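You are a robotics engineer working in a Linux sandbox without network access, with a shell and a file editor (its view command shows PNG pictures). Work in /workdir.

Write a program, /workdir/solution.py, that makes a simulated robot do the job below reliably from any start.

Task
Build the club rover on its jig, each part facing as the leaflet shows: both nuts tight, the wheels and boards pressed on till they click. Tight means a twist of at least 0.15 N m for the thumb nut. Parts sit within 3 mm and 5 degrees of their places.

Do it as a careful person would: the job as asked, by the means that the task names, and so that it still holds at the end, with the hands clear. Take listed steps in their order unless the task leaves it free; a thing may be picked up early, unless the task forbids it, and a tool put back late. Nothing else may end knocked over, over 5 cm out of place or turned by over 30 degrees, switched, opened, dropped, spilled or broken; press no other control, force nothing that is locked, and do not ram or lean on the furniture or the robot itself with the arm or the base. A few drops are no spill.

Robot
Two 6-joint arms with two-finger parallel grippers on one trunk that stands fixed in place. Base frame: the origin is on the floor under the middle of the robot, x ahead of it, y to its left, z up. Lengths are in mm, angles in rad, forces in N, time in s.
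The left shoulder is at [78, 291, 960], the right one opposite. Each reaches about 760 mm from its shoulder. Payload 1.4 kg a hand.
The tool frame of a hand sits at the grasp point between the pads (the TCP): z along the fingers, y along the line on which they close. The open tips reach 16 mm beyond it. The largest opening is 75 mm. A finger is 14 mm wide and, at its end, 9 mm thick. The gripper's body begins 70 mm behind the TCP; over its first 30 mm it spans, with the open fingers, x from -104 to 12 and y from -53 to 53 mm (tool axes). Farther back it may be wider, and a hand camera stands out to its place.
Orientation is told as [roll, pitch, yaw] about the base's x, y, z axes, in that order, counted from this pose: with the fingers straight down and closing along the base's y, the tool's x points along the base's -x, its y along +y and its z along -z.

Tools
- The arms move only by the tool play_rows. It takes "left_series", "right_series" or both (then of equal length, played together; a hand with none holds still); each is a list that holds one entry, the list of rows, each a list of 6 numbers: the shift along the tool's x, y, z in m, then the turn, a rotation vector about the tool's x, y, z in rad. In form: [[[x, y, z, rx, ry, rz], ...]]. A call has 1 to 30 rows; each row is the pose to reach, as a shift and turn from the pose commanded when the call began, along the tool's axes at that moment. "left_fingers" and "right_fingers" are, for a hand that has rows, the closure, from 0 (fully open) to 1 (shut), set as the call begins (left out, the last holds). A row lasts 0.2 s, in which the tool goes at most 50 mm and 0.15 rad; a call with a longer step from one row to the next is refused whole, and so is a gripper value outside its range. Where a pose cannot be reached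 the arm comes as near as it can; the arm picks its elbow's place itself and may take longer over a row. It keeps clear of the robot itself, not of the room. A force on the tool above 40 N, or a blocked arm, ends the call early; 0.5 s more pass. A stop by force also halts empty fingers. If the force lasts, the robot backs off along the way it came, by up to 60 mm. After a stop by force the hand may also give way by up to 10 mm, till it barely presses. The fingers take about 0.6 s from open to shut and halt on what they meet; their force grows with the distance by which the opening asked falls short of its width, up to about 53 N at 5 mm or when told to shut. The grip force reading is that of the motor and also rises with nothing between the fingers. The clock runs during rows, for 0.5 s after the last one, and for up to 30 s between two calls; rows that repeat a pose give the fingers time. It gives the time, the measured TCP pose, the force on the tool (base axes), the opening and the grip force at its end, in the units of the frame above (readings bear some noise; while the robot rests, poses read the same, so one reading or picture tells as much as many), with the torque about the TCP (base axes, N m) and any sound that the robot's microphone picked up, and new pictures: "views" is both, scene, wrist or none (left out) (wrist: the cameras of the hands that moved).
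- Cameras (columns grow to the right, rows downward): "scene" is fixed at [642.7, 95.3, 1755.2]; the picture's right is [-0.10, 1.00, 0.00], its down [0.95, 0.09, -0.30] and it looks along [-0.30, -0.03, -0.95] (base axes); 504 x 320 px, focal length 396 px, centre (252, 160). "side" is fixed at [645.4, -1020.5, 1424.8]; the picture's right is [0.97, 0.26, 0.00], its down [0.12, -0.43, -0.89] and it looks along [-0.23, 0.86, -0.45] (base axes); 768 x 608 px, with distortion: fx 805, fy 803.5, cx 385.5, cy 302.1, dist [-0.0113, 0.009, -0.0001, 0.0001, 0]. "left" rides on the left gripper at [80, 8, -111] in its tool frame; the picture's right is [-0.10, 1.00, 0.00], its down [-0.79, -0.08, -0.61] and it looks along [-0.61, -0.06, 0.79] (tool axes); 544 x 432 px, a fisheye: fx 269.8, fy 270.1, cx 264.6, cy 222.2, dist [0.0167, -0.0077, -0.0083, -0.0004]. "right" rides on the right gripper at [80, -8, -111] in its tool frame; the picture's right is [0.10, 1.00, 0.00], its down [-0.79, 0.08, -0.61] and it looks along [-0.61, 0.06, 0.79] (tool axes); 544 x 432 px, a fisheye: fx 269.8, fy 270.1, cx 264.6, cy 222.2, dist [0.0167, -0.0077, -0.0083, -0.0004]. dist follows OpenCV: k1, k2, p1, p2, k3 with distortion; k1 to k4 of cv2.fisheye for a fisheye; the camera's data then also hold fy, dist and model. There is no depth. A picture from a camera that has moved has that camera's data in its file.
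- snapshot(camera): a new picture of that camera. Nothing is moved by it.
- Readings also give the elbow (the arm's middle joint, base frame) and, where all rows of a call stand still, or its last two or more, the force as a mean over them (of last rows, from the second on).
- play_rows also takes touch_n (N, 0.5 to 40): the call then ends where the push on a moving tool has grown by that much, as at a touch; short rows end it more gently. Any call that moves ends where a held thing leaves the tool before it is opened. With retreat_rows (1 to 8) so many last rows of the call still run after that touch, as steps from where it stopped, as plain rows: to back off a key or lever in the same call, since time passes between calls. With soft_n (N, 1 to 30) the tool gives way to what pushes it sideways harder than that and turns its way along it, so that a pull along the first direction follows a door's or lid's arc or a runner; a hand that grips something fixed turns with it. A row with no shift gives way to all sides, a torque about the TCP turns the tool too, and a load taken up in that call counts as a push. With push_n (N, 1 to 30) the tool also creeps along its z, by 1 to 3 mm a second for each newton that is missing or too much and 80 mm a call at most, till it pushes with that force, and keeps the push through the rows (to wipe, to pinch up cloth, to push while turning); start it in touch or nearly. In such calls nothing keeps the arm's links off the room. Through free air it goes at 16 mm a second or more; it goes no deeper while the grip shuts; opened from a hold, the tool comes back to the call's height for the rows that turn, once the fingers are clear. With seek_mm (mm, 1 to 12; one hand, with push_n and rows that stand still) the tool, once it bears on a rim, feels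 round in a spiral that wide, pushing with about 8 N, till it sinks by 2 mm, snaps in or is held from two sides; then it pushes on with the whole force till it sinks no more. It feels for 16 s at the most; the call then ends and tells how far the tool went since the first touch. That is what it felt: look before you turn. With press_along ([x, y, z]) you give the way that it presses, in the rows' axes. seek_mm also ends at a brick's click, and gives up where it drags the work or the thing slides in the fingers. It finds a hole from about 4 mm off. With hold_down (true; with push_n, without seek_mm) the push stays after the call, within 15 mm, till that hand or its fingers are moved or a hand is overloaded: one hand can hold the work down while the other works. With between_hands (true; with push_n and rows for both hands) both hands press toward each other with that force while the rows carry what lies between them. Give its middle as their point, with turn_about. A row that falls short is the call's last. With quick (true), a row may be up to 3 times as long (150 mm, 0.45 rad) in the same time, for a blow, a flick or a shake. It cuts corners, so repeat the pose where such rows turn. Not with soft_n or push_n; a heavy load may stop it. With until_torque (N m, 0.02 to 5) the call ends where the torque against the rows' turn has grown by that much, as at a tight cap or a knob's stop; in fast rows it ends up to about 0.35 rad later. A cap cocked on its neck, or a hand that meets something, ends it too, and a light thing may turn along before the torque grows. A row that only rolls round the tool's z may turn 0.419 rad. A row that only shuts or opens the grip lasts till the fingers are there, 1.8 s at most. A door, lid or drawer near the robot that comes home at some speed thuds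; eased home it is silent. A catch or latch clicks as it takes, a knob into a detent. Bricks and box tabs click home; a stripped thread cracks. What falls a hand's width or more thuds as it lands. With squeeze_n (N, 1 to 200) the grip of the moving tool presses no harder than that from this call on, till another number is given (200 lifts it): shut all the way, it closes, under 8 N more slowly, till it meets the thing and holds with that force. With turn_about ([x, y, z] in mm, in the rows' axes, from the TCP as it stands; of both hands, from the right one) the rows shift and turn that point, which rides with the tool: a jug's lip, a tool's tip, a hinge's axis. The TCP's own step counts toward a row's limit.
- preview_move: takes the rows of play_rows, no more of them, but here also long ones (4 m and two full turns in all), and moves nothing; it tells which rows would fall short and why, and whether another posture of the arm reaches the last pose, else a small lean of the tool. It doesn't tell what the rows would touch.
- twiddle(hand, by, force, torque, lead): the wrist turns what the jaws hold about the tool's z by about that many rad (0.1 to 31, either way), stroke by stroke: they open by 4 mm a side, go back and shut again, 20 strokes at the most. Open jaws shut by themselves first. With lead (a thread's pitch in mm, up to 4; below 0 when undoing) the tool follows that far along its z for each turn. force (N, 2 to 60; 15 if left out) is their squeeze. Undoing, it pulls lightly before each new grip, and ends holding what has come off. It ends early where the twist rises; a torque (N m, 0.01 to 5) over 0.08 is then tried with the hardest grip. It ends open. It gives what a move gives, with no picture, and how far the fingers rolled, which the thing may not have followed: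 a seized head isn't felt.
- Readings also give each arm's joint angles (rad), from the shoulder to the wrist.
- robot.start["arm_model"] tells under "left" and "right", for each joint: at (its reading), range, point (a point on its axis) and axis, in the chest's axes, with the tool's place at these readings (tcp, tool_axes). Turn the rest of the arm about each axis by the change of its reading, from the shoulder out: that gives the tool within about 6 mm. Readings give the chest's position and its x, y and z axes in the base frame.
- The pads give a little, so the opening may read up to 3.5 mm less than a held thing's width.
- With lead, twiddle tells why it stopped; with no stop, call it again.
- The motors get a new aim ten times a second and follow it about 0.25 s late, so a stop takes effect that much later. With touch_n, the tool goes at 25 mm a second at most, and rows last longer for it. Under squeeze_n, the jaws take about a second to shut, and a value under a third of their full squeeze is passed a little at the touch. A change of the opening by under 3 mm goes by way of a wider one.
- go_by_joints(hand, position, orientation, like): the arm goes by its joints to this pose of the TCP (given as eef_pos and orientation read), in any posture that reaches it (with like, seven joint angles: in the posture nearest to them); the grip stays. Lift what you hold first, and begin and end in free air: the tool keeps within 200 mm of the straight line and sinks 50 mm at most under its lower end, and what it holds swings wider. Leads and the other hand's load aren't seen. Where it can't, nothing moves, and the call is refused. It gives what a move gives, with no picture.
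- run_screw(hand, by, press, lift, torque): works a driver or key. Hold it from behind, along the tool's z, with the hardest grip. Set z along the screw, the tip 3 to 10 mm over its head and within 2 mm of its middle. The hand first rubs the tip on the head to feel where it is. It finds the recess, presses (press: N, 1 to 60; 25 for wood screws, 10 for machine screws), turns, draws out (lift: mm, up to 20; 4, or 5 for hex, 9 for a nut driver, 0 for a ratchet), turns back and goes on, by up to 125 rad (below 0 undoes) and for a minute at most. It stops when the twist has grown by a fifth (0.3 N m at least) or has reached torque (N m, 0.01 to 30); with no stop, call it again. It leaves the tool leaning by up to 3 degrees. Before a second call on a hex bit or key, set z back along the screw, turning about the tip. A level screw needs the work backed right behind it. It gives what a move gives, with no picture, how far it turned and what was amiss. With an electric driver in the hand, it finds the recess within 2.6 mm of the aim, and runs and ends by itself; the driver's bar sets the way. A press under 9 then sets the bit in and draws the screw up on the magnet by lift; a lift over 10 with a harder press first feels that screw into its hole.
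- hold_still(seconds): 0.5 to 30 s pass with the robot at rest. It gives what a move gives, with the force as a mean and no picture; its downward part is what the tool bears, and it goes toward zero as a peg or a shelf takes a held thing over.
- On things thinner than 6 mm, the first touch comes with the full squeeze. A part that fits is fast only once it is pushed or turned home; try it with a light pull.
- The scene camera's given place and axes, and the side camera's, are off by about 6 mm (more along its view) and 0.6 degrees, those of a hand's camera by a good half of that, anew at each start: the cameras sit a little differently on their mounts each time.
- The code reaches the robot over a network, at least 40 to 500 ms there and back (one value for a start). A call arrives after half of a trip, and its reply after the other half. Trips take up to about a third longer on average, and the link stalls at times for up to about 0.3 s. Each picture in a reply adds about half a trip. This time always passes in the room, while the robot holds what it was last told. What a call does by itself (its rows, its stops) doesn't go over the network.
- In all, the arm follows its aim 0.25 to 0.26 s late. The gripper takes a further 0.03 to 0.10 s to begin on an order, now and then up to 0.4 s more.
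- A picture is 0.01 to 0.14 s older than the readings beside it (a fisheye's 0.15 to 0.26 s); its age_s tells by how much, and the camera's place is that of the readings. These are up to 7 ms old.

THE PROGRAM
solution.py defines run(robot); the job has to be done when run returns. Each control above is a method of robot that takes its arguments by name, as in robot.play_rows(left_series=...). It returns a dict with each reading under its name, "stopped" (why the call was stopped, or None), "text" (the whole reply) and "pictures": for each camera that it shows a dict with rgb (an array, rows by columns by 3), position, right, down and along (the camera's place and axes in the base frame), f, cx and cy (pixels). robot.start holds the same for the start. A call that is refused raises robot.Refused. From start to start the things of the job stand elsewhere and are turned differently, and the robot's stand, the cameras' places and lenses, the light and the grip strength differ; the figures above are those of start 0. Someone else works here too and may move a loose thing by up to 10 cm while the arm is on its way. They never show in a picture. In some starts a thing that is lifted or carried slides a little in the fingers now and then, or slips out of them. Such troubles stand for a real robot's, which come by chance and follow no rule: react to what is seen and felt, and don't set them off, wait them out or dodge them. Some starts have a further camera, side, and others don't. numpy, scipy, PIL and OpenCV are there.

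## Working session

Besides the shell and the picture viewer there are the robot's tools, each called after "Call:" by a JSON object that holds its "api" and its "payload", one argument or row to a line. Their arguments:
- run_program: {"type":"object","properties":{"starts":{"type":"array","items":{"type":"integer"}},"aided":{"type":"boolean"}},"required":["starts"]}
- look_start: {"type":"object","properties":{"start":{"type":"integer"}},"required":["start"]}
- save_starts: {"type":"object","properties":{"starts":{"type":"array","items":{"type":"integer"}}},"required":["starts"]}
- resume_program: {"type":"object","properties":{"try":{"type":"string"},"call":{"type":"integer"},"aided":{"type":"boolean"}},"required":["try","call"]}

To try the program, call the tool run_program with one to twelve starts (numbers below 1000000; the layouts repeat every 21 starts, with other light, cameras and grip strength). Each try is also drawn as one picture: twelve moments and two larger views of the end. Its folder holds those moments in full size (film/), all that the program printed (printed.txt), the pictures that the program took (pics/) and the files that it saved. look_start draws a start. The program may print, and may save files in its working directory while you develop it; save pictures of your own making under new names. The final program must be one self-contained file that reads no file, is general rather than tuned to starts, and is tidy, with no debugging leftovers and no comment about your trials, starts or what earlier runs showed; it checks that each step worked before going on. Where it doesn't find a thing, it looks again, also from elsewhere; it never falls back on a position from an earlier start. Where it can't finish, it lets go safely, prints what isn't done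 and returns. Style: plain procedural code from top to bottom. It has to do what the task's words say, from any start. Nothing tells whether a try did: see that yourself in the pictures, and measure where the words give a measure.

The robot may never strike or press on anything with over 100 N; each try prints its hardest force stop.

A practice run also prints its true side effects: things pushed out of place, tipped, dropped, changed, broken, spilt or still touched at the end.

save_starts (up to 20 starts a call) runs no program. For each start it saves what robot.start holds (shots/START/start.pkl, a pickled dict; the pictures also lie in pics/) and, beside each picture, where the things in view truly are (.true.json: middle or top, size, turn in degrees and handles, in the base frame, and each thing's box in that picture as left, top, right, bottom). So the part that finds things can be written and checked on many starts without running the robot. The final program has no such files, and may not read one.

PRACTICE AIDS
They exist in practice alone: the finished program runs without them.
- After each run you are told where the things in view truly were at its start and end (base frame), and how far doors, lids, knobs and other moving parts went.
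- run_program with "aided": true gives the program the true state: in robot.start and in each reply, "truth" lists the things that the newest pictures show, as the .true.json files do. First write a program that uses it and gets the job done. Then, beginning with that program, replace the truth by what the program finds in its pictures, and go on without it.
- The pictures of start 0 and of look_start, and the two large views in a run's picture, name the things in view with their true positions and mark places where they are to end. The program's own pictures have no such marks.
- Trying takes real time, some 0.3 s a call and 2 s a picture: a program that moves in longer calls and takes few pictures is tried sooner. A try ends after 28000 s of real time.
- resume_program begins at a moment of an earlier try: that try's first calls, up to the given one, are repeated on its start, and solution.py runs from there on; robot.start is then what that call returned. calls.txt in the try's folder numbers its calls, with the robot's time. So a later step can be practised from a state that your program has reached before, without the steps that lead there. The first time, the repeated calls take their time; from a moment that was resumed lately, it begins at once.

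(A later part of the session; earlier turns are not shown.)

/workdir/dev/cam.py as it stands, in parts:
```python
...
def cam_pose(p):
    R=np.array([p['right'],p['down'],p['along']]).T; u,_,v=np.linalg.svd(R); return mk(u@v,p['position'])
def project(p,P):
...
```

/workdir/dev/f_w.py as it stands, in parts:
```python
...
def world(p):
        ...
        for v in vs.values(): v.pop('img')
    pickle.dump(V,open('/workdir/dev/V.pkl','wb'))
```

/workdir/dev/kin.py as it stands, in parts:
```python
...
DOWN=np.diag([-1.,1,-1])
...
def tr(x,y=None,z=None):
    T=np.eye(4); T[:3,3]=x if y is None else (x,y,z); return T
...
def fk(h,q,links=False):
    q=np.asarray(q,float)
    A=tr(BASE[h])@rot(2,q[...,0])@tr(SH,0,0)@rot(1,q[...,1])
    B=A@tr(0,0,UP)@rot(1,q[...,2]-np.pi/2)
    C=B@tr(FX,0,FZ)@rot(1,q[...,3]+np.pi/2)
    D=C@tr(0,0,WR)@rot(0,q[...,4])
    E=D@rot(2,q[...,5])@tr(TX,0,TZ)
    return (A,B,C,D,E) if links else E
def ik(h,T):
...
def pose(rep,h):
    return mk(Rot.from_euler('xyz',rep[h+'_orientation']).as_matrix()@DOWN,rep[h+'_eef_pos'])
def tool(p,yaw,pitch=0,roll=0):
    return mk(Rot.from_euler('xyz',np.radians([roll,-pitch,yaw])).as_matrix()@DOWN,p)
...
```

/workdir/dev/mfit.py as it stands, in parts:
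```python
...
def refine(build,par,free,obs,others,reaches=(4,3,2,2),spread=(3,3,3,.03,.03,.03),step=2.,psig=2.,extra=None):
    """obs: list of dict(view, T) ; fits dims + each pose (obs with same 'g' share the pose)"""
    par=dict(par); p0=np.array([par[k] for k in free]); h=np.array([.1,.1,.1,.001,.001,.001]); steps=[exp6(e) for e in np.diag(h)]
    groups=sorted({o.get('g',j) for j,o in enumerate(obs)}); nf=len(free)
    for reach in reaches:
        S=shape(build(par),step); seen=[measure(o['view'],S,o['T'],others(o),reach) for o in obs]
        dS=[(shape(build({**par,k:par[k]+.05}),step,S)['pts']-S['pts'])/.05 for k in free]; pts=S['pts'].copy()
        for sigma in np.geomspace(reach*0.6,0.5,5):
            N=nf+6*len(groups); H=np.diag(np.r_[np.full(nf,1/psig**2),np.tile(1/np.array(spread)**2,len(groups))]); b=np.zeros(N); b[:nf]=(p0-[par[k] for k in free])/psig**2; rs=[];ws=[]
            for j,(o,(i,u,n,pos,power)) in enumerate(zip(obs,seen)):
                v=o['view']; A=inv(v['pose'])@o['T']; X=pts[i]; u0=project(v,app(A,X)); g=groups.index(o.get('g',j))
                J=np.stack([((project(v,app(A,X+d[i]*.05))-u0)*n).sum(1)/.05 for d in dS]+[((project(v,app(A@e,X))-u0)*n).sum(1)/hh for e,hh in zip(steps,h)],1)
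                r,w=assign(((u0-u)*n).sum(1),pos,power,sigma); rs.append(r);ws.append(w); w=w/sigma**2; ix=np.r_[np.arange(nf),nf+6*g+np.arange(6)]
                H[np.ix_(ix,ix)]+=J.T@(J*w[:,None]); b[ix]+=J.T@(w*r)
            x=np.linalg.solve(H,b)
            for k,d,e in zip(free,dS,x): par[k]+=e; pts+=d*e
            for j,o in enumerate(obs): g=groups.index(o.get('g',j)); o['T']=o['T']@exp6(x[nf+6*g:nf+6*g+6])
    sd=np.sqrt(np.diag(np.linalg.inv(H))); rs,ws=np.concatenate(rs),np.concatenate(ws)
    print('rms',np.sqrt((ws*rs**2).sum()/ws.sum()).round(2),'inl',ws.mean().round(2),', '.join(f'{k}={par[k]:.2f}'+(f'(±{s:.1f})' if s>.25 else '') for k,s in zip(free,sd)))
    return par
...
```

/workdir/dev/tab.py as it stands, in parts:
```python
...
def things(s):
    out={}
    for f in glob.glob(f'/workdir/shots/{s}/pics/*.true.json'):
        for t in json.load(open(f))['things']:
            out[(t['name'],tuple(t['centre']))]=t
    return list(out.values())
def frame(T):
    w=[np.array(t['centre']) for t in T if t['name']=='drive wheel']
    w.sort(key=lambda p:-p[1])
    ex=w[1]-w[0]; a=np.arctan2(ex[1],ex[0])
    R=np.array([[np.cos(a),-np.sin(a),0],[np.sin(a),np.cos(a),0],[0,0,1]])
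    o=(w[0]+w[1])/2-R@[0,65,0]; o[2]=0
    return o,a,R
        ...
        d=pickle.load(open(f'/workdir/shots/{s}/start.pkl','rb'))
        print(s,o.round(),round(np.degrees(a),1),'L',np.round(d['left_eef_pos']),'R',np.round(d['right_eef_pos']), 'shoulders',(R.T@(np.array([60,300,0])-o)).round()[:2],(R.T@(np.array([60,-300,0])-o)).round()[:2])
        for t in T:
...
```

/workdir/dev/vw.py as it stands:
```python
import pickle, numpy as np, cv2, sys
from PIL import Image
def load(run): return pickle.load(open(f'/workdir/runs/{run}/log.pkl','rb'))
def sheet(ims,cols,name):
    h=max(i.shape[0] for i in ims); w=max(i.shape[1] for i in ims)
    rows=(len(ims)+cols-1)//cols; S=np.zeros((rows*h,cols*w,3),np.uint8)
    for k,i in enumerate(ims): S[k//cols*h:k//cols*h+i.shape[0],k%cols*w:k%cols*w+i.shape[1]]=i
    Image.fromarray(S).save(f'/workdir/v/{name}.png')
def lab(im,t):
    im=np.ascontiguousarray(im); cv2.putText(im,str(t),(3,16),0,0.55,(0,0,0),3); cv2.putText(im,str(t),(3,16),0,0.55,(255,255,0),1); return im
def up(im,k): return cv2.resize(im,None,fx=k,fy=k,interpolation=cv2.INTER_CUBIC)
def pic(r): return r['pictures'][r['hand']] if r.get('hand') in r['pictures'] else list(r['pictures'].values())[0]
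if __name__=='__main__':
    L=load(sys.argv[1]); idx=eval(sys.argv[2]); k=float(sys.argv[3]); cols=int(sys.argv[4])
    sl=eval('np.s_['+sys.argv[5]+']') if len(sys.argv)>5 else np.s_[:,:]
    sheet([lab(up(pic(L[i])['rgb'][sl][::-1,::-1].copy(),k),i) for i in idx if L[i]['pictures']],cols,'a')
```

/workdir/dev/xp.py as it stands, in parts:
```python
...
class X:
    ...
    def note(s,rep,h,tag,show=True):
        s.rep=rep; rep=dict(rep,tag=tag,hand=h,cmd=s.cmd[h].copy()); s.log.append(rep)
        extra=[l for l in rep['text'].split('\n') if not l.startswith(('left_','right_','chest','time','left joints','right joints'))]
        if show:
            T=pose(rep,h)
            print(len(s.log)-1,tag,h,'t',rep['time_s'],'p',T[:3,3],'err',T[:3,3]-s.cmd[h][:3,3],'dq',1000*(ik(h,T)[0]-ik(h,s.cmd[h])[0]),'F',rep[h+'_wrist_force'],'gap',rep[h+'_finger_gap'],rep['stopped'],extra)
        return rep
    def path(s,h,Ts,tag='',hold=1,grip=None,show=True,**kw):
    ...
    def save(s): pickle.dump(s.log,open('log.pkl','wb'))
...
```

```bash
mkdir -p /workdir/dev/src; cd /workdir/dev/src
cat > a_geom.py <<'E'
"""Builds the club rover on its jig.

Lengths are in mm. Poses are 4 x 4 matrices in the jig frame unless said otherwise: its origin lies on the
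floor under the middle of the chassis, x runs along the wheels' axle, y toward the leaflet and z up.
"""
import heapq
from types import SimpleNamespace as Record

import cv2
import numpy as np
from scipy.optimize import least_squares
from scipy.spatial import ConvexHull
from scipy.spatial.transform import Rotation

HANDS = ("left", "right")
OTHER = {"left": "right", "right": "left"}
EYE = np.eye(4)


class Trouble(Exception):
    """A step did not work out as planned."""


# ---------------------------------------------------------------- poses

def shift(*xyz):
    pose = np.eye(4)
    pose[:3, 3] = np.ravel(xyz)
    return pose


def turn(axis, angle):
    """Pose (or stack of poses) turned about a coordinate axis."""
    angle = np.asarray(angle, float)
    pose = np.zeros(angle.shape + (4, 4))
    i, j = (axis + 1) % 3, (axis + 2) % 3
    pose[..., axis, axis] = pose[..., 3, 3] = 1
    pose[..., i, i] = pose[..., j, j] = np.cos(angle)
    pose[..., j, i] = np.sin(angle)
    pose[..., i, j] = -np.sin(angle)
    return pose


def pose_of(axes, place):
    pose = shift(place)
    pose[:3, :3] = axes
    return pose


def inverse(pose):
    back = np.zeros_like(pose)
    back[..., :3, :3] = np.swapaxes(pose[..., :3, :3], -1, -2)
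    back[..., :3, 3] = -(back[..., :3, :3] @ pose[..., :3, 3:])[..., 0]
    back[..., 3, 3] = 1
    return back


def from_step(step):
    """Pose from a shift and a rotation vector."""
    return pose_of(Rotation.from_rotvec(step[3:]).as_matrix(), step[:3])


def to_step(pose):
    return np.concatenate([pose[..., :3, 3], Rotation.from_matrix(pose[..., :3, :3]).as_rotvec()], -1)


def carry(pose, points):
    """Points moved by a pose, or by each of a stack of poses."""
    if pose.ndim == 2:
        return points @ pose[:3, :3].T + pose[:3, 3]
    return points @ np.swapaxes(pose[..., :3, :3], -1, -2) + pose[..., None, :3, 3]


def norm(vectors):
    return np.linalg.norm(vectors, axis=-1)


def unit(vector):
    return vector / (norm(vector)[..., None] + 1e-12)


def apart(a, b):
    """Distance and angle (degrees) between two poses."""
    step = to_step(inverse(a) @ b)
    return norm(step[..., :3]), np.degrees(norm(step[..., 3:]))


# ---------------------------------------------------------------- the arms' geometry (robot's base frame)

ARM_FOOT = {"left": np.array([60.0, 300, 960]), "right": np.array([60.0, -300, 960])}
SHOULDER, UPPER_ARM, FOREARM, WRIST, HAND = 20.0, 264.0, (245.0, 0, 60.0), 74.0, (44.0, 0, 166.3)
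JOINT_LOW = np.array([-2.5, -1.535, 0.035, -1.535, -1.535, -2.059])
JOINT_HIGH = np.array([2.5, 2.059, 3.054, 1.535, 1.535, 2.059])
FINGERS_DOWN = np.diag([-1.0, 1, -1])


def link_poses(hand, q):
    """Upper arm, forearm, both wrist links and tool at these joint angles."""
    upper = shift(ARM_FOOT[hand]) @ turn(2, q[..., 0]) @ shift(SHOULDER, 0, 0) @ turn(1, q[..., 1])
    fore = upper @ shift(0, 0, UPPER_ARM) @ turn(1, q[..., 2] - np.pi / 2)
    wrist = fore @ shift(FOREARM) @ turn(1, q[..., 3] + np.pi / 2)
    flange = wrist @ shift(0, 0, WRIST) @ turn(0, q[..., 4])
    return upper, fore, wrist, flange, flange @ turn(2, q[..., 5]) @ shift(HAND)


def tool_pose(hand, q):
    return link_poses(hand, q)[-1]


def joint_angles(hand, tool):
    """Joint angles for tool poses, and the room left to the nearest limit (negative: out of reach)."""
    x, z = tool[..., :3, 0], tool[..., :3, 2]
    centre = tool[..., :3, 3] - HAND[0] * x - HAND[2] * z - ARM_FOOT[hand]
    swing = np.arctan2(centre[..., 1], centre[..., 0])
    cos, sin = np.cos(swing), np.sin(swing)
    pitch = np.arctan2(-z[..., 2], z[..., 0] * cos + z[..., 1] * sin)
    lean = np.arcsin(np.clip(z[..., 0] * sin - z[..., 1] * cos, -1, 1))
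    out = np.hypot(centre[..., 0], centre[..., 1]) - SHOULDER - WRIST * np.cos(pitch)
    up = centre[..., 2] + WRIST * np.sin(pitch)
    span, fore = np.hypot(out, up), np.hypot(FOREARM[0], FOREARM[2])
    bend = np.arccos(np.clip((span ** 2 - UPPER_ARM ** 2 - fore ** 2) / (2 * UPPER_ARM * fore), -1, 1))
    shoulder = np.arctan2(out, up) - np.arctan2(fore * np.sin(bend), UPPER_ARM + fore * np.cos(bend))
    elbow = bend + np.arctan2(FOREARM[2], FOREARM[0])
    level = np.stack([-np.sin(pitch) * cos, -np.sin(pitch) * sin, -np.cos(pitch)], -1)
    roll = np.arctan2((np.cross(level, x) * z).sum(-1), (level * x).sum(-1))
    q = np.stack([swing, shoulder, elbow, pitch - shoulder - elbow + np.pi / 2, lean, roll], -1)
    room = np.minimum(q - JOINT_LOW, JOINT_HIGH - q).min(-1)
    return q, np.minimum(room, (UPPER_ARM + fore - span) / 100)


def read_pose(reply, hand):
    axes = Rotation.from_euler("xyz", reply[hand + "_orientation"]).as_matrix() @ FINGERS_DOWN
    return pose_of(axes, reply[hand + "_eef_pos"])


def pointing(place, heading, tilt=0.0):
    """Tool pose with the fingers tilted from straight down toward a heading (both in degrees)."""
    return shift(place) @ turn(2, np.radians(heading)) @ turn(1, -np.radians(tilt)) @ pose_of(FINGERS_DOWN, (0, 0, 0))


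# ---------------------------------------------------------------- cameras

def camera_pose(picture):
    u, _, v = np.linalg.svd(np.array([picture["right"], picture["down"], picture["along"]]).T)
    return pose_of(u @ v, picture["position"])


def project(view, points):
    """Pixels of points given in the camera's axes."""
    x, y, z = points[..., 0], points[..., 1], points[..., 2]
    if view.fisheye:
        radius = np.hypot(x, y) + 1e-9
        angle = np.arctan2(radius, z)
        scale = angle * np.polyval(view.bend, np.minimum(angle * angle, 1.9)) / radius
    else:
        z = np.maximum(z, 1)
        scale = np.polyval(view.bend, np.minimum((x * x + y * y) / (z * z), 1)) / z
    return np.stack([x * scale, y * scale], -1) * view.focal + view.centre


def rays(view, pixels):
    """Unit rays through pixels, in the camera's axes."""
    flat = (pixels - view.centre) / view.focal
    radius = norm(flat)[..., None] + 1e-9
    angle = radius
    for _ in range(4):
        angle = radius / np.polyval(view.bend, np.minimum(angle * angle, 1.9))
    if not view.fisheye:
        angle = np.arctan(angle)
    return np.concatenate([flat / radius * np.sin(angle), np.cos(angle)], -1)


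def in_picture(view, pixels):
    inside = ((pixels > 3) & (pixels < np.array(view.rgb.shape[1::-1]) - 4)).all(-1)
    return inside & (norm(pixels - view.centre) < view.focal[0]) if view.fisheye else inside


def sample(image, pixels):
    """Values of an image at a 2-D array of pixels."""
    return cv2.remap(image, pixels.astype(np.float32), None, cv2.INTER_LINEAR, borderMode=cv2.BORDER_REPLICATE)


def pixel_grid(view, pitch):
    rows, columns = view.rgb.shape[:2]
    grid = np.mgrid[pitch // 2:columns:pitch, pitch // 2:rows:pitch].reshape(2, -1).T
    return grid[in_picture(view, grid)]


def new_view(picture, pose):
    """A picture with its lens and the pose of its camera."""
    fisheye = picture.get("model") == "fisheye"
    k = list(picture["dist"]) if picture.get("dist") is not None else [0] * 5
    view = Record(rgb=picture["rgb"], pose=pose, fisheye=fisheye, near=[], hand=None,
                  bend=k[3::-1] + [1] if fisheye else [k[4], k[1], k[0], 1],
                  focal=np.array([picture["f"], picture.get("fy") or picture["f"]]),
                  centre=np.array([picture["cx"], picture["cy"]]) - 0.5)
    set_gain(view, np.ones(3))
    return view


def set_gain(view, gain):
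    view.gain = np.float32(gain)
    view.image = cv2.GaussianBlur(view.rgb * view.gain, (0, 0), 0.6)
E
cat > b_solid.py <<'E'


# ---------------------------------------------------------------- painted convex solids

# Typical colour, and how widely the brightness varies.
PAINTS = {
    "mat": (82, 118, 101, 1), "wood": (158, 137, 92, 1), "table": (199, 204, 198, 1), "paper": (209, 211, 207, 1),
    "blue": (28, 59, 127, 1), "navy": (71, 98, 127, 1), "white": (185, 193, 198, 1), "socket": (48, 53, 60, 1),
    "slot": (34, 36, 37, 1), "stud": (90, 78, 47, 1.5), "steel": (150, 160, 162, 1.8), "grey": (58, 60, 66, 1.2),
    "black": (32, 33, 36, 1), "brass": (130, 100, 35, 1.6), "bore": (60, 45, 15, 1.3), "yellow": (215, 175, 25, 1),
    "red": (190, 35, 33, 1), "hole": (55, 35, 32, 1.5), "orange": (190, 75, 25, 1.3), "hub": (110, 120, 115, 1.4),
    "cell": (40, 150, 75, 1), "copper": (180, 85, 45, 1.3), "green": (28, 100, 48, 1), "maroon": (150, 30, 30, 1),
    "trimmer": (45, 90, 185, 1), "teal": (18, 100, 110, 1), "mesh": (85, 88, 92, 1), "gold": (150, 135, 75, 1.6),
}
PAINT_INDEX = {name: index for index, name in enumerate(PAINTS)}


def tone(rgb):
    """Two hue values and the log of the brightness, scaled so that 1 is a typical spread."""
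    red, green, blue = np.moveaxis(np.asarray(rgb, np.float32), -1, 0)
    total = red + green + blue + 60
    return np.stack([11 * (red - green) / total, 6.5 * (red + green - 2 * blue) / total, 2.2 * np.log(total)], -1)


COLOURS = np.array([paint[:3] for paint in PAINTS.values()], float)
TONES = tone(COLOURS)
TONE_SPREADS = np.array([(1, 1, paint[3]) for paint in PAINTS.values()], np.float32)


def likeness(tones, paint):
    """From 1 to 0: how well tones fit a paint. Paint -1 is unknown."""
    unlike = (((tones - TONES[paint]) / TONE_SPREADS[paint]) ** 2).sum(-1)
    return np.where(paint < 0, 0.5, 1 / (1 + unlike / 2.5))


def loft(paint, *rings):
    """Convex solid through rings of corners."""
    rings = np.array(rings, float)
    corners = rings.reshape(-1, 3)
    planes = ConvexHull(corners).equations
    planes = planes[np.unique(planes.round(4) + 0.0, axis=0, return_index=True)[1]]
    edges = np.concatenate([np.stack([rings, np.roll(rings, 1, 1)], 2), np.stack([rings[:-1], rings[1:]], 2)])
    middle = (corners.min(0) + corners.max(0)) / 2
    return Record(paint=PAINT_INDEX[paint], planes=planes, edges=edges.reshape(-1, 2, 3), corners=corners,
                  middle=middle, radius=norm(corners - middle).max())


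def box(paint, *spans):
    """Each span is a pair of bounds, or a width about zero."""
    x, y, z = [(-span / 2, span / 2) if np.isscalar(span) else span for span in spans]
    return loft(paint, *[[(x[0], y[0], h), (x[1], y[0], h), (x[1], y[1], h), (x[0], y[1], h)] for h in z])


def about(middle, width):
    return middle - width / 2, middle + width / 2


def rod(paint, axis, middle, *stations, sides=16):
    """Round solid along an axis; each station is a place on the axis and the diameter there."""
    angles = np.arange(sides) * 2 * np.pi / sides
    circle = np.c_[np.cos(angles), np.sin(angles)] * (1 + (np.pi / sides) ** 2 / 3) / 2
    return loft(paint, *[np.insert(circle * across + middle, axis, at, 1) for at, across in stations])


def model(solids, pitch=2.0, counts=None):
    """Solids with points along their edges."""
    edges = np.concatenate([solid.edges for solid in solids])
    owner = np.repeat(np.arange(len(solids)), [len(solid.edges) for solid in solids])
    along = edges[:, 1] - edges[:, 0]
    if counts is None:
        counts = np.maximum(1, np.round(norm(along) / np.maximum(pitch, 0.35 * np.sqrt(norm(along))))).astype(int)
    edge = np.repeat(np.arange(len(edges)), counts)
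    share = np.concatenate([(np.arange(count) + 0.5) / count for count in counts])
    return Record(solids=solids, counts=counts, points=edges[edge, 0] + along[edge] * share[:, None],
                  along=unit(along[edge]), owner=owner[edge], corners=np.concatenate([s.corners for s in solids]),
                  middles=np.array([s.middle for s in solids]), radii=np.array([s.radius for s in solids]))


def cast(scene, eye, directions):
    """What rays from the pose `eye` meet in a list of (model, pose): depth, paint, index in the list, solid."""
    depth = np.full(len(directions), 1e4)
    paint, thing, piece = np.full((3, len(directions)), -1)
    for index, (shape, pose) in enumerate(scene):
        local = inverse(pose) @ eye
        origin, ways = local[:3, 3], directions @ local[:3, :3].T
        toward = shape.middles - origin
        tangent = (toward ** 2).sum(1) - shape.radii ** 2
        passes = (toward @ ways.T > np.sqrt(np.maximum(tangent, 0))[:, None]) | (tangent < 0)[:, None]
        for number in np.flatnonzero(passes.any(1)):
            solid, chosen = shape.solids[number], np.flatnonzero(passes[number])
            slope = solid.planes[:, :3] @ ways[chosen].T + 1e-12
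            reach = -(solid.planes[:, :3] @ origin + solid.planes[:, 3])[:, None] / slope
            enters, leaves = np.where(slope < 0, reach, -1e9).max(0), np.where(slope > 0, reach, 1e9).min(0)
            hit = (enters < leaves) & (enters > 0) & (enters < depth[chosen])
            chosen = chosen[hit]
            depth[chosen], paint[chosen], thing[chosen], piece[chosen] = enters[hit], solid.paint, index, number
    return depth, paint, thing, piece


def distance_to(shape, points):
    """Lower bound of each point's distance from a model; negative inside."""
    return np.min([(points @ s.planes[:, :3].T + s.planes[:, 3]).max(-1) for s in shape.solids], 0)
E
cat > d_track.py <<'E'


# ---------------------------------------------------------------- fitting a model's edges to pictures

def outline(view, shape, pose, others):
    """The visible edge points with different paints on their sides: indices, pixels, normals and those paints."""
    local = inverse(view.pose) @ pose
    points = carry(local, shape.points)
    pixels, depth = project(view, points), norm(points)
    along = project(view, points + 0.2 * shape.along @ local[:3, :3].T) - pixels
    index = np.flatnonzero(in_picture(view, pixels) & (points[:, 2] > 10) & (norm(along) * depth > 0.05 * view.focal[0]))
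    pixels, normals = pixels[index], unit(along[index, ::-1] * (-1, 1))
    met = cast([(shape, pose)] + others, view.pose, rays(view, np.r_[pixels - 0.4 * normals, pixels + 0.4 * normals]))
    reach, paint, thing, piece = [values.reshape(2, -1) for values in met]
    seen = ((thing == 0) & (piece == shape.owner[index])).any(0) & (paint[0] != paint[1])
    seen &= reach.min(0) > depth[index] * (1 - 3 / view.focal[0])
    return index[seen], pixels[seen], normals[seen], paint[:, seen]


def edge_candidates(view, shape, pose, others, reach):
    """For each outline point, the three best edges of the picture within `reach` pixels across it."""
    index, pixels, normals, paint = outline(view, shape, pose, others + view.near)
    if not len(index):
        return index, pixels, normals, np.zeros((0, 3)), np.zeros((0, 3))
    steps = np.arange(-reach - 2, reach + 2.01, 0.5)
    across, along = pixels[:, None] + steps[:, None] * normals[:, None], normals[:, None, ::-1] * (1, -1)
    colour = sum(sample(view.image, across + side * along) for side in (-1, 0, 1)) / 3
    slope, tones = norm(colour[:, 2:] - colour[:, :-2])[:, 2:-2], tone(colour)
    first, second = paint[:, :, None]
    change = tones[:, 6:] - tones[:, :-6]
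    agrees = np.where((first < 0) | (second < 0), 0.7, (unit(change) * unit(TONES[second] - TONES[first])).sum(-1))
    power = np.clip(agrees, 0, 1) * np.minimum(norm(change) / 1.5, 1)
    power *= np.sqrt(likeness(tones[:, :-6], first) * likeness(tones[:, 6:], second))
    before, here, after = slope[:, :-2], slope[:, 1:-1], slope[:, 2:]
    power = power[:, 1:-1] * ((here > before) & (here >= after) & (here > 2.5))
    offset = steps[4:-4] + 0.25 * (before - after) / np.minimum(before + after - 2 * here, -1e-6)
    best = np.argsort(-power, 1)[:, :3]
    return index, pixels, normals, np.take_along_axis(offset, best, 1), np.take_along_axis(power, best, 1)


def pull_of_edges(at, offsets, power, sigma):
    """How far each outline point should move, and how sure that is."""
    weight = power * np.exp(-0.5 * np.minimum(((offsets - at[:, None]) / sigma) ** 2, 50))
    total = weight.sum(1)
    return (weight * (offsets - at[:, None])).sum(1) / (total + 1e-9), total / (total + 0.15)


def fit_edges(shape, pose, views, others, spread, reaches, pivot=EYE, prior=None):
    """Refines a pose. `spread` is the doubt about the prior, as a step of the frame `pivot` of the model.

    Gives the pose, the share of the outline that was found, its number of points and the pose's information.
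    """
    prior = pose if prior is None else prior
    belief = np.diag(1 / np.asarray(spread, float) ** 2)
    sizes = np.array([0.1, 0.1, 0.1, 0.001, 0.001, 0.001])
    nudges = np.array([EYE] + [pivot @ from_step(step) @ inverse(pivot) for step in np.diag(sizes)])
    for reach in reaches:
        found = [edge_candidates(view, shape, pose, others, reach) for view in views]
        for sigma in np.geomspace(max(0.6 * reach, 0.8), max(0.12 * reach, 0.6), 6):
            information, pull = belief.copy(), -belief @ to_step(inverse(prior @ pivot) @ pose @ pivot)
            sure = count = 0
            for view, (index, pixels, normals, offsets, power) in zip(views, found):
                moved = project(view, carry(inverse(view.pose) @ pose @ nudges, shape.points[index]))
                at = ((moved - pixels) * normals).sum(-1)
                slopes = (at[1:] - at[0]) / sizes[:, None]
                wanted, weight = pull_of_edges(at[0], offsets, power, sigma)
                sure, count = sure + weight.sum(), count + len(weight)
                weighted = slopes * weight / (1.5 * sigma) ** 2
                information += weighted @ slopes.T
                pull += weighted @ wanted
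            pose = pose @ pivot @ from_step(np.linalg.solve(information, pull)) @ inverse(pivot)
    return Record(pose=pose, score=sure / max(count, 1), count=count, information=information)
E
cd ..; cat > build.py <<'E'
import glob
open('/workdir/dev/lib.py','w').write(''.join(open(f).read() for f in sorted(glob.glob('/workdir/dev/src/*.py'))))
E
python3 build.py
cat > dv.py <<'E'
# dev helpers on top of lib
from lib import *
import pickle, sys
from vw import sheet, lab, up, load
from tab import things, frame
np.set_printoptions(precision=2,suppress=True,linewidth=170)
def board(s):
    o,a,R=frame(things(s%21)); a=np.round(a/(np.pi/4))*np.pi/4
    return shift(np.round(o))@turn(2,a)
def truth(s,name):
    B=board(s); out=[]
    for t in things(s):
        if t['name']==name: out.append((carry(inverse(B),np.array(t['centre'],float)),np.radians(t['yaw'])-np.arctan2(B[1,0],B[0,0]),t['tilt']))
    return sorted(out,key=lambda o:o[0][0])
def crop(v,p,r,k=400,scene=(),only=None,gain=1.15):
    P=carry(inverse(v.pose),np.asarray(p,float)); D=norm(P); d=P/D; x=unit(np.cross(d,v.pose[2,:3])); y=np.cross(d,x)
    g=np.linspace(-r,r,k); X,Y=np.meshgrid(g,g); u=project(v,P+X[...,None]*x+Y[...,None]*y).astype(np.float32)
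    im=np.clip(cv2.remap(v.rgb,u,None,cv2.INTER_CUBIC)*v.gain*gain,0,255).astype(np.uint8); scene=list(scene)
    for j,(S,T) in enumerate(scene):
        if only is not None and j not in only: continue
        R=rays(v,outline(v,S,T,scene[:j]+scene[j+1:]+v.near)[1]); R=R[R@d>.2]; R=R*(D/(R@d))[:,None]
        for a,b in zip(R@x,R@y): cv2.circle(im,(int((a+r)/(2*r)*(k-1)*8),int((b+r)/(2*r)*(k-1)*8)),7,(255,0,255),-1,cv2.LINE_AA,3)
    return im
def full(v,scene=(),k=1,only=None):
    im=np.clip(v.rgb*v.gain,0,255).astype(np.uint8); im=up(im,k); scene=list(scene)
    for j,(S,T) in enumerate(scene):
        if only is not None and j not in only: continue
        for u in outline(v,S,T,scene[:j]+scene[j+1:]+v.near)[1]: cv2.circle(im,tuple(np.round(((u+.5)*k-.5)*8).astype(int)),5,(255,0,255),-1,cv2.LINE_AA,3)
    return im[::-1,::-1].copy() if v.fisheye else im
def refine(build,par,free,obs,reaches=(4,3,2,2),spread=(3,3,3,.03,.03,.03),step=1.5,psig=2.):
    """obs: Record(view,T,g,others)"""
    par=dict(par); p0=np.array([par[k] for k in free]); h=np.array([.1,.1,.1,.001,.001,.001]); steps=[from_step(e) for e in np.diag(h)]
    groups=sorted({o.g for o in obs}); nf=len(free); B=lambda p:build(Record(**p))
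    for reach in reaches:
        S=model(B(par),step); seen=[edge_candidates(o.view,S,o.T,o.others,reach) for o in obs]
        dS=[(model(B({**par,k:par[k]+.05}),step,S.counts).points-S.points)/.05 for k in free]; pts=S.points.copy()
        for sigma in np.geomspace(reach*0.6,0.5,5):
            N=nf+6*len(groups); H=np.diag(np.r_[np.full(nf,1/psig**2),np.tile(1/np.array(spread)**2,len(groups))]); b=np.zeros(N); b[:nf]=(p0-[par[k] for k in free])/psig**2; rs=[];ws=[]
            for o,(i,u,n,pos,power) in zip(obs,seen):
                v=o.view; A=inverse(v.pose)@o.T; X=pts[i]; u0=project(v,carry(A,X)); g=groups.index(o.g)
                J=np.stack([((project(v,carry(A,X+d[i]*.05))-u0)*n).sum(1)/.05 for d in dS]+[((project(v,carry(A@e,X))-u0)*n).sum(1)/hh for e,hh in zip(steps,h)],1)
                r,w=pull_of_edges(((u0-u)*n).sum(1),pos,power,sigma); rs.append(r);ws.append(w); w=w/sigma**2; ix=np.r_[np.arange(nf),nf+6*g+np.arange(6)]
                H[np.ix_(ix,ix)]+=J.T@(J*w[:,None]); b[ix]+=J.T@(w*r)
            x=np.linalg.solve(H,b)
            for k,d,e in zip(free,dS,x): par[k]+=e; pts+=d*e
            for o in obs: g=groups.index(o.g); o.T=o.T@from_step(x[nf+6*g:nf+6*g+6])
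    sd=np.sqrt(np.diag(np.linalg.inv(H))); rs,ws=np.concatenate(rs),np.concatenate(ws)
    print('rms',np.sqrt((ws*rs**2).sum()/ws.sum()).round(2),'inl',ws.mean().round(2),', '.join(f'{k}={par[k]:.1f}'+(f'(±{s:.1f})' if s>.25 else '') for k,s in zip(free,sd)))
    return par
def colours(obs,S):
    acc={}; names=list(PAINTS)
    for o in obs:
        v=o.view; c=project(v,carry(inverse(v.pose)@o.T,S.corners)); lo,hi=np.maximum(c.min(0),0).astype(int),np.minimum(c.max(0),[543,431]).astype(int)
        if (hi<=lo+2).any(): continue
        U=np.stack(np.meshgrid(np.arange(lo[0],hi[0]),np.arange(lo[1],hi[1])),-1)
        _,paint,thing,_=cast([(S,o.T)]+o.others+v.near,v.pose,rays(v,U.reshape(-1,2))); paint=np.where((thing==0)&in_picture(v,U.reshape(-1,2)),paint,-1).reshape(U.shape[:2]).astype(np.float32)
        ok=(cv2.erode(paint,np.ones((3,3)))==cv2.dilate(paint,np.ones((3,3))))
        for p in np.unique(paint[ok]):
            if p>=0: acc.setdefault(names[int(p)],[]).append(v.image[lo[1]:hi[1],lo[0]:hi[0]][ok&(paint==p)])
    for k,a in acc.items():
        a=np.concatenate(a); t=tone(a); print(k,len(a),np.median(a,0).round().astype(int),'sd',(1.48*np.median(abs(t-np.median(t,0)),0)).round(1),end='; ')
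    print()
def oldviews():
    V=pickle.load(open('/workdir/dev/V.pkl','rb')); out={}
    for run,vs in V.items():
        for (i,h),p in vs.items():
            v=new_view(p,shift(0,0,-1)@p['pose']); set_gain(v,p['gain']*[82/80,118/120,1.01]); v.hand=h; v.gap=p['gap']; v.score=p['score']; out[run[:3]+run[9:],i,h[0]]=v
    return out
E
cat > f_p.py <<'E'
from dv import *
V=oldviews()
def motor(p): return [box('yellow',p.w,(p.y0,p.y1),p.h),loft('steel',*[[(x*p.cw/2+s*0,y,z) for x,s,z in[(-1,0,-p.cs),(-p.cf,0,-p.ch/2),(p.cf,0,-p.ch/2),(1,0,-p.cs),(1,0,p.cs),(p.cf,0,p.ch/2),(-p.cf,0,p.ch/2),(-1,0,p.cs)]] for y in(p.cy,p.y0)]),
    box('yellow',p.sw,(p.sy,p.y0),p.sh),box('black',p.kw,(p.k0,p.cy),p.kh),rod('white',0,(p.ay,0),(p.w/2,p.d1),(p.x1,p.d1)),rod('white',0,(p.ay,0),(p.x1,p.d2),(p.x2,p.d2))]
def clamp(p): return [box('red',p.l,p.w,p.h)]+[rod('hole',2,(k*p.x,0),(-p.h/2-.02,p.d),(p.h/2+.02,p.d),sides=12) for k in(-1,1)]
def wheel(p): return [rod('black',0,(0,0),(-p.w/2,p.d-2*p.c),(-p.w/2+p.c,p.d),(p.w/2-p.c,p.d),(p.w/2,p.d-2*p.c),sides=32),rod('orange',0,(0,0),(0,p.o),(p.w/2+.02,p.o),sides=24),rod('hub',0,(0,0),(-p.w/2-.02,p.i),(0,p.i),sides=24)]
def nut(p): return [rod('brass',2,(0,0),(p.z0,p.d-2*p.c),(p.z0+p.c,p.d),(7-p.c,p.d),(7,p.d-2*p.c),sides=24),rod('brass',2,(0,0),(-7,p.e),(p.z0,p.e)),rod('bore',2,(0,0),(-7.02,p.b),(7.02,p.b),sides=10)]
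def battery(p):
    s=[box('black',p.w,p.l,(-10,p.h))]
    for k in(-1,1): s+=[rod('cell',1,(k*p.x,p.z),(-k*p.y0,p.d),(k*p.y1,p.d)),rod('copper',1,(k*p.x,p.z),(k*p.y1,p.d),(k*p.y2,p.d))]
    return s
def ctl(p): return [box('green',p.w,p.l,(-1.6,0)),box('steel',about(p.ux,p.uw),(p.u0,p.u1),(0,p.uh)),box('black',about(p.cx,p.cw),about(p.cy,p.cw),(0,p.ch)),box('red',about(p.bx,p.bw),about(p.by,p.bw),(0,p.bh))]+[s for k in(-1,1) for s in(box('black',about(k*18.16,p.hw),p.hl,(p.hz,-1.6)),box('gold',about(k*18.16,.8),p.hl-3,(p.hz-6,p.hz)))]
def line(p): return [box('maroon',p.l,p.w,(-1.6,0)),box('black',p.sl,(p.s0,p.s1),(p.sz,-1.6)),box('black',p.hl,about(p.hy,p.hw),(p.hz,-1.6)),box('gold',p.pl,about(p.hy,.8),(p.pz,p.hz))]+[box('trimmer',about(k*p.tp,p.tw),about(p.ty,p.tw),(0,p.th)) for k in range(-2,3)]
def sonar(p): return [box('teal',p.l,1.6,p.h),box('black',p.hl,about(p.hy,p.hw),(p.h0,p.h1)),box('gold',p.pl,about(p.hy,.8),(p.pz,p.h0)),box('black',p.bl,(.8,p.by),about(p.bz,p.bh))]+[s for k in(-1,1) for s in(rod('steel',1,(k*p.x,p.z),(p.y,p.d),(-.8,p.d)),rod('mesh',1,(k*p.x,p.z),(p.y-.02,p.m),(p.y+1,p.m)))]
import f_w
def conv(s): return Record(paint=PAINT_INDEX.get(f_w.NAMES[s['paint']],0),planes=s['planes'],edges=s['edges'],corners=s['corners'],middle=s['mid'],radius=s['radius'])
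WORLD=[(model([conv(s) for s in f_w.world(pickle.load(open('W.pkl','rb')))],3),shift(0,0,-1))]
def go(build,par,sets,r,fixed=(),R0=[EYE],show=4):
    S=model(build(Record(**par)),1.5); obs=[]
    for g,(run,s,h,name,j,idx,R) in enumerate(sets):
        vs=[V[run,i,h] for i in idx if (run,i,h) in V]; p,a,t=truth(s,name)[j]; c=(S.corners.min(0)+S.corners.max(0))/2
        best=max((fit_edges(S,shift(p)@turn(2,a+k*np.pi/2)@Q@shift(-c),vs,WORLD,(5,5,5,.2,.2,.2),(12,6,3)) for k in range(4) for Q in R),key=lambda f:f.score)
        print(name,round(best.score,2),best.pose[:3,3],np.degrees(Rotation.from_matrix(best.pose[:3,:3]).as_euler('xyz')),'truth',p,np.degrees(a).round(),t)
        obs+=[Record(view=v,T=best.pose,g=g,others=WORLD) for v in vs]
    par=refine(build,par,[k for k in par if k not in fixed],obs,reaches=(5,4,3,2,2),psig=1.5); S=model(build(Record(**par)),1.5); colours(obs,S); print(obs[0].T[:3,3])
    return [crop(o.view,carry(o.T,c),r,300,[(S,o.T)]+WORLD,[0]) for o in [obs[int(k)] for k in np.linspace(0,len(obs)-1,show)]]
X=lambda a:turn(0,np.radians(a)); Y=lambda a:turn(1,np.radians(a))
if __name__=='__main__':
  ims=[]
  if 'a' in sys.argv[1]:
    ims+=go(motor,dict(w=18.6,y0=-4.5,y1=32.5,h=22.4,cw=17,cs=6,cf=.6,ch=20,cy=-28,sw=9,sy=-15,sh=22,kw=16,k0=-32.5,kh=19,ay=21,d1=7,x1=14.5,d2=5,x2=23.5),[('00519',19,'l','gear motor',0,range(31,36),[EYE])],42,['cf','y1'])
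    ims+=go(clamp,dict(l=108,w=22,h=8,x=27.3,d=6.5),[('00519',19,'l','motor clamp',0,range(38,43),[EYE])],60)
    ims+=go(wheel,dict(w=16,d=56,c=1.5,o=41,i=41),[('00519',19,'l','drive wheel',0,range(45,50),[EYE])],36)
    ims+=go(nut,dict(z0=-2,d=23,c=.8,e=13,b=5),[('00519',19,'l','thumb nut',1,range(52,57),[EYE])],18)
  else:
    ims+=go(battery,dict(w=32,l=58,h=3,x=7.3,z=2.7,d=14.3,y0=25,y1=14,y2=25),[('00519',19,'l','battery holder',0,range(7,24),[EYE])],40)
    ims+=go(ctl,dict(w=44,l=52,ux=0,uw=12,u0=12,u1=26,uh=10,cx=0,cy=-5,cw=12,ch=1.5,bx=12,by=-19,bw=4.5,bh=2.5,hw=5,hl=42,hz=-7.6),[('0062',2,'r','controller board',0,range(16,22),[EYE,X(16),X(-16)]),('0068',8,'r','controller board',0,range(14,20),[EYE,X(16),X(-16)])],38)
    ims+=go(line,dict(l=76,w=29,sl=75,s0=-14,s1=-4,sz=-22,hl=23,hy=11,hw=5,hz=-7.6,pl=18.5,pz=-13.6,tp=15,tw=4.5,ty=-8,th=3),[('0062',2,'r','line sensor',0,range(4,10),[EYE,X(-16),Y(16),Y(-16)]),('0068',8,'r','line sensor',0,range(4,10),[X(90)])],45)
    ims+=go(sonar,dict(l=45,h=20,hl=13,hy=0,hw=5,h0=-15,h1=-9,pl=8.5,pz=-21,bl=20,by=2.5,bz=0,bh=5,x=13,z=0,y=-13,d=16,m=12.5),[('0062',2,'r','sonar module',0,range(10,16),[X(-90)])],32,['bl','by','bz','bh'])
  sheet(ims,4,'a')
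E
export OMP_NUM_THREADS=1 OPENBLAS_NUM_THREADS=1; time python3 f_p.py a
```

```text
gear motor 0.09 [-159.31  -83.32  763.32] [-1.61  5.86 69.37] truth [-156.  -74.  761.] 170.0 90
rms 0.49 inl 0.08 w=19.6(±0.6), y0=-5.3(±0.5), h=23.6(±0.9), cw=17.1(±0.4), cs=6.5(±0.4), ch=20.4(±1.0), cy=-26.4(±0.5), sw=9.0(±1.5), sy=-15.0(±1.5), sh=22.0(±1.5), kw=18.7(±0.3), k0=-30.8(±0.5), kh=18.0(±0.6), ay=18.3(±0.5), d1=6.4(±0.6), x1=15.6(±0.9), d2=5.4, x2=25.4(±0.3)
white 449 [104 149 129] sd [0.2 0.1 0.5]; steel 3660 [68 88 78] sd [0.6 0.1 0.8]; black 1226 [54 77 65] sd [0.1 0.1 0.5]; yellow 14874 [ 96 136 106] sd [0.1 0.1 0.3]; 
[-160.42  -83.82  763.66]
motor clamp 0.46 [-260.85  -79.33  761.87] [  -2.58    0.41 -179.94] truth [-260.  -79.  762.] 0.0 0
rms 0.42 inl 0.5 l=107.7, w=22.3, h=1.7(±0.4), x=26.9, d=6.3
red 25283 [195  45  38] sd [0.4 0.2 0.1]; hole 308 [63 23 18] sd [2.3 1.3 0.7]; 
[-260.86  -79.53  765.08]
drive wheel 0.58 [-161.45   64.29  777.42] [ -3.25  -0.51 179.98] truth [-160.   65.  778.] 270.0 90
rms 0.37 inl 0.6 w=15.7, d=56.0, c=1.8, o=41.8, i=41.8
black 10334 [36 37 37] sd [0.1 0.1 1. ]; orange 1671 [158  72  27] sd [0.5 0.6 0.6]; hub 1135 [82 84 77] sd [0.1 0.1 0.5]; 
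[-161.46   64.28  777.5 ]
thumb nut 0.62 [-144.88    4.62  755.81] [  3.18   0.9  -63.65] truth [-144.    5.  757.] 121.0 0
rms 0.4 inl 0.61 z0=-2.2(±0.5), d=22.9, c=1.4(±0.3), e=13.0(±1.5), b=5.5
brass 3918 [70 57 20] sd [0.1 0.2 0.4]; bore 122 [54 33  4] sd [0.2 0.3 0.3]; 
[-144.98    4.63  756.09]
real	0m10.177s
user	0m9.033s
sys	0m0.752s
```

View /workdir/v/a.png

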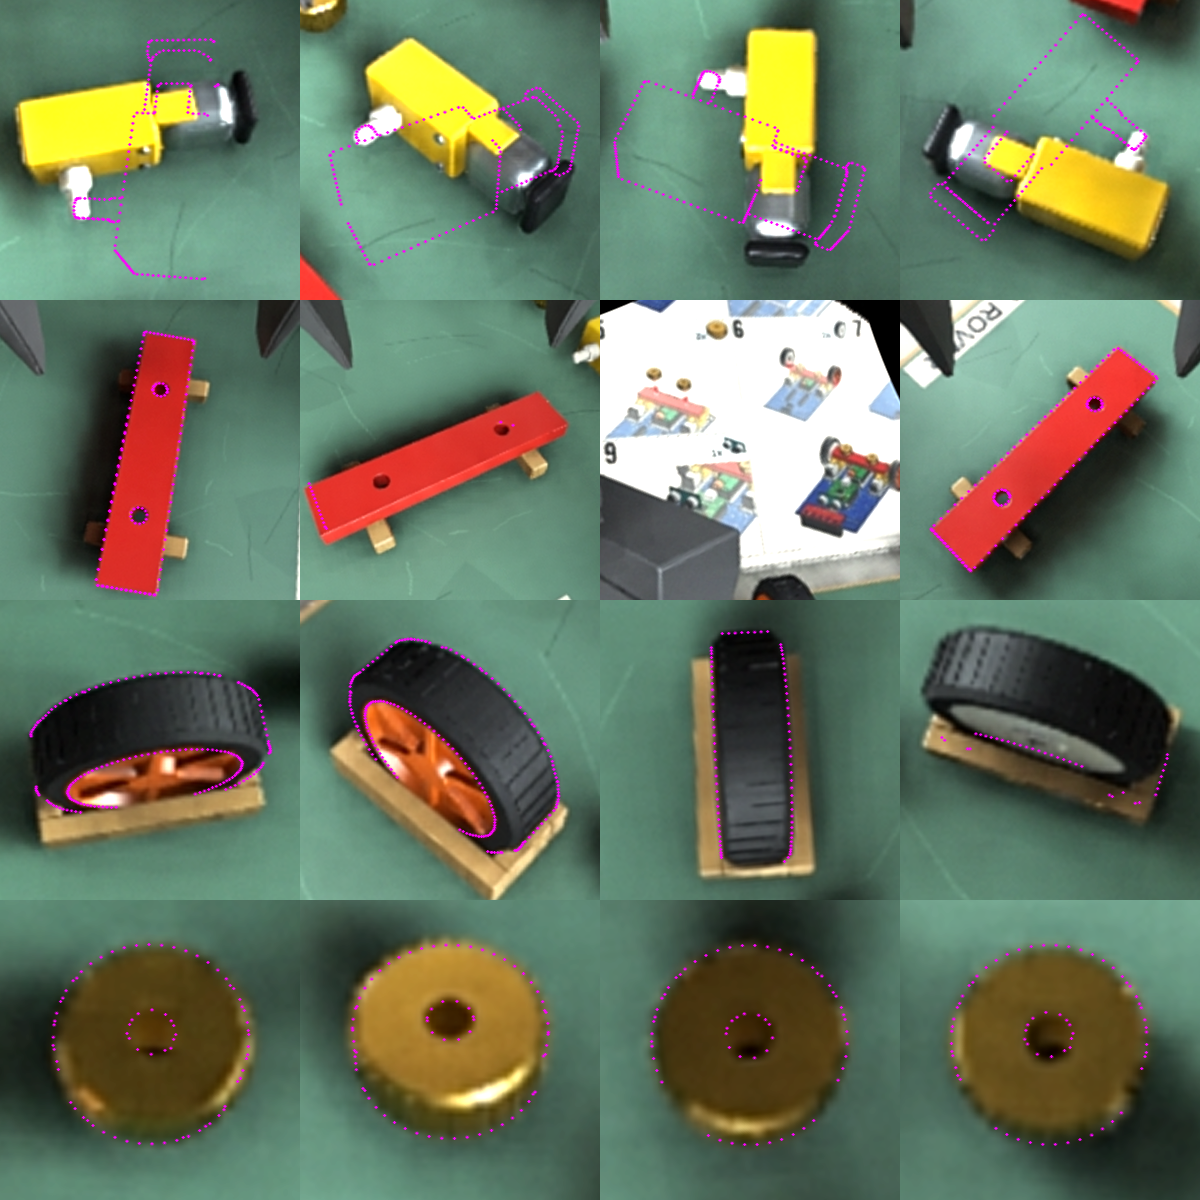

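```bash
cd /workdir; cat > solution.py <<'E'
import sys; sys.path.insert(0,'/workdir/dev')
from xp import *
def run(robot):
    x=X(robot); h='right'
    x.swing('left',tool([250,480,1000],40,0),'park',show=False)
    T=tool([520,-20,870],0,35)
    x.swing(h,T,'go')
    q0=ik(h,T)[0]
    for j,d in((0,.001),(1,.002),(2,.002),(3,.003),(4,.003),(5,.004)):
        q=q0.copy(); out=[]
        for s in [1]*9+[-1]*18+[1]*9:
            q[j]+=s*d
            r=x.path(h,[fk(h,q)],f'j{j}',hold=1,show=False)
            out.append((q[j]-q0[j],ik(h,pose(r,h))[0][j]-q0[j]))
        o=np.array(out)*1000; print(j,' '.join(f'{a:.0f}:{b:.1f}' for a,b in o))
    for k in range(3):
        x.note(robot.hold_still(seconds=3),h,'wait')
    T=tool([440,-150,790],0,20)
    x.swing(h,tr(0,0,60)@T,'go',grip=1); x.line(h,T,'down')
    A=x.cmd[h].copy()
    x.line(h,tr(0,0,-40)@T,'touch',step=3,touch_n=6,hold=0)
    x.cmd[h]=pose(x.rep,h)
    x.path(h,[x.cmd[h]],'still',hold=3)
    x.line(h,tr(0,0,20)@x.cmd[h],'up')
    r=robot.go_by_joints(hand=h,position=A[:3,3].tolist(),orientation=Rot.from_matrix(A[:3,:3]@DOWN).as_euler('xyz').tolist()); x.cmd[h]=A; x.note(r,h,'joints')
    x.line(h,tr(0,0,-20)@T,'down')
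    for k in range(10): x.line(h,tr(0,0,-2)@x.cmd[h],'press',hold=2)
    x.save()
E
```

```text
(no output)
```

Call:
{"api": "run_program", "payload": {
  "starts": [11]
}}

```text
start 11: the program ran to its end; ended at 265 s after 238 calls; force stops 0; side effects: rover kit is still touched; picture: runs/009_start11/film.png
truly, at the start (base frame, mm): battery holder middle [544.0, 262.0, 760.0], turned 85.0 degrees; gear motor middle [451.0, 136.0, 761.0], turned 85.0 degrees; gear motor middle [450.0, -177.0, 761.0], turned 95.0 degrees; motor clamp middle [446.0, 240.0, 762.0], turned -90.0 degrees; thumb nut middle [395.0, 314.0, 757.0], turned 9.0 degrees; thumb nut middle [390.0, 72.0, 757.0], turned 83.0 degrees; drive wheel middle [590.0, 140.0, 778.0], turned 180.0 degrees; drive wheel middle [590.0, -180.0, 778.0], turned 0.0 degrees; controller board middle [537.0, -370.0, 762.0], turned 54.0 degrees; line sensor middle [345.0, -249.0, 752.0], turned -97.0 degrees; sonar module middle [421.0, -313.0, 758.0], turned 86.0 degrees; knurled nut middle [619.0, -445.0, 757.0], turned 180.0 degrees; yellow banana plug middle [620.0, 464.0, 746.0], turned 91.0 degrees; yellow banana plug middle [620.0, 424.0, 746.0], turned -95.0 degrees; black banana plug middle [620.0, 488.0, 746.0], turned 112.0 degrees; red banana plug middle [620.0, 400.0, 746.0], turned 117.0 degrees
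truly, at the end (base frame, mm): battery holder middle [544.0, 262.0, 760.0], turned 85.0 degrees; gear motor middle [451.0, 136.0, 761.0], turned 121.0 degrees; gear motor middle [452.0, -167.0, 766.0], turned -82.0 degrees; motor clamp middle [446.0, 240.0, 762.0], turned -90.0 degrees; thumb nut middle [395.0, 314.0, 757.0], turned 9.0 degrees; thumb nut middle [390.0, 72.0, 757.0], turned 83.0 degrees; drive wheel middle [590.0, 140.0, 778.0], turned 180.0 degrees; drive wheel middle [590.0, -180.0, 778.0], turned 0.0 degrees; controller board middle [537.0, -370.0, 762.0], turned 54.0 degrees; line sensor middle [345.0, -249.0, 752.0], turned -97.0 degrees; sonar module middle [421.0, -313.0, 758.0], turned 86.0 degrees; green work board middle [516.0, -20.0, 757.0], turned -90.0 degrees; rover chassis middle [525.0, -20.0, 787.0], turned -90.0 degrees; knurled nut middle [619.0, -445.0, 757.0], turned 180.0 degrees; rover leaflet middle [800.0, -29.0, 873.0], turned -88.0 degrees
 dq [  1.39 -98.8  -35.18 130.63   5.06   3.68] F [3.8, 0.2, -0.6] gap 0.0 stopped in row 4 (right hand): the force on the tool changed by as much as was asked; the commanded pose now lies on the row's line, as far along as the tool got ["stopped in row 4 (right hand): the force on the tool changed by as much as was asked; the commanded pose now lies on the row's line, as far along as the tool got"]
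225 still right t 249.9 p [ 441.3 -149.5  791.7] err [0.  0.1 0. ] dq [ 0.12 -0.    0.05 -0.42 -0.93 -2.75] F [0.1, -0.4, 0.0] gap 0.0 None []
226 up right t 250.9 p [ 438.5 -150.3  806.9] err [-2.8 -0.7 -4.8] dq [ 0.1   8.9   5.69 -2.71 -2.8  -2.12] F [-2.5, -1.0, -0.6] gap 0.0 None []
227 joints right t 251.8 p [ 441.8 -149.8  793.4] err [1.8 0.2 3.4] dq [-0.33 -8.6   0.06 -1.32  2.26  0.27] F [4.5, 2.4, -0.3] gap 0.0 None []
228 down right t 252.8 p [ 441.8 -148.8  789.6] err [ 1.8  1.2 19.6] dq [  1.94 -45.58 -16.23  51.97   2.35   0.52] F [-4.7, 0.5, 10.6] gap 0.0 None []
229 press right t 254.0 p [ 441.9 -148.4  789.4] err [ 1.9  1.6 21.4] dq [  3.11 -50.41 -16.44  55.29   3.46   1.38] F [-3.0, -1.1, 10.9] gap 0.0 None []
230 press right t 255.3 p [ 442.5 -141.8  776.9] err [ 2.5  8.2 10.9] dq [  8.87 -20.74 -15.56  20.16 -16.21   6.24] F [0.0, 0.6, 4.6] gap 0.0 None []
231 press right t 256.5 p [ 441.7 -142.8  769.8] err [1.7 7.2 5.8] dq [  7.41 -11.99  -5.28   1.19 -16.03   6.76] F [0.1, 0.9, 2.3] gap 0.0 None []
232 press right t 258.0 p [ 441.7 -142.9  769.6] err [1.7 7.1 7.6] dq [  7.18 -16.6   -6.25   6.74 -16.11   6.53] F [-0.6, 0.3, 3.2] gap 0.0 None []
233 press right t 259.2 p [ 441.7 -142.8  769.5] err [1.7 7.2 9.5] dq [  7.41 -21.26  -7.67  12.84 -16.03   6.76] F [-0.6, 1.5, 4.6] gap 0.0 None []
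234 press right t 260.4 p [ 441.7 -142.9  769.4] err [ 1.7  7.1 11.4] dq [  7.57 -25.95  -9.09  19.34 -15.05   6.94] F [-1.8, 0.0, 5.5] gap 0.0 None []
235 press right t 261.7 p [ 441.8 -143.2  769. ] err [ 1.8  6.8 13. ] dq [  6.77 -30.14  -9.79  24.14 -15.32   6.19] F [-3.9, -0.1, 6.6] gap 0.0 None []
236 press right t 262.9 p [ 441.8 -143.2  768.8] err [ 1.8  6.8 14.8] dq [  6.77 -34.78 -10.74  29.73 -15.32   6.19] F [-4.3, -0.1, 8.5] gap 0.0 None []
237 press right t 264.1 p [ 441.7 -143.1  768.6] err [ 1.7  6.9 16.6] dq [  7.1  -39.6  -11.36  35.2  -15.2    6.5 ] F [-2.2, 0.4, 9.1] gap 0.0 None []
238 press right t 265.4 p [ 441.8 -143.1  768.5] err [ 1.8  6.9 18.5] dq [  7.   -44.28 -12.74  41.26 -15.24   6.41] F [-3.4, 0.2, 9.3] gap 0.0 None []
```

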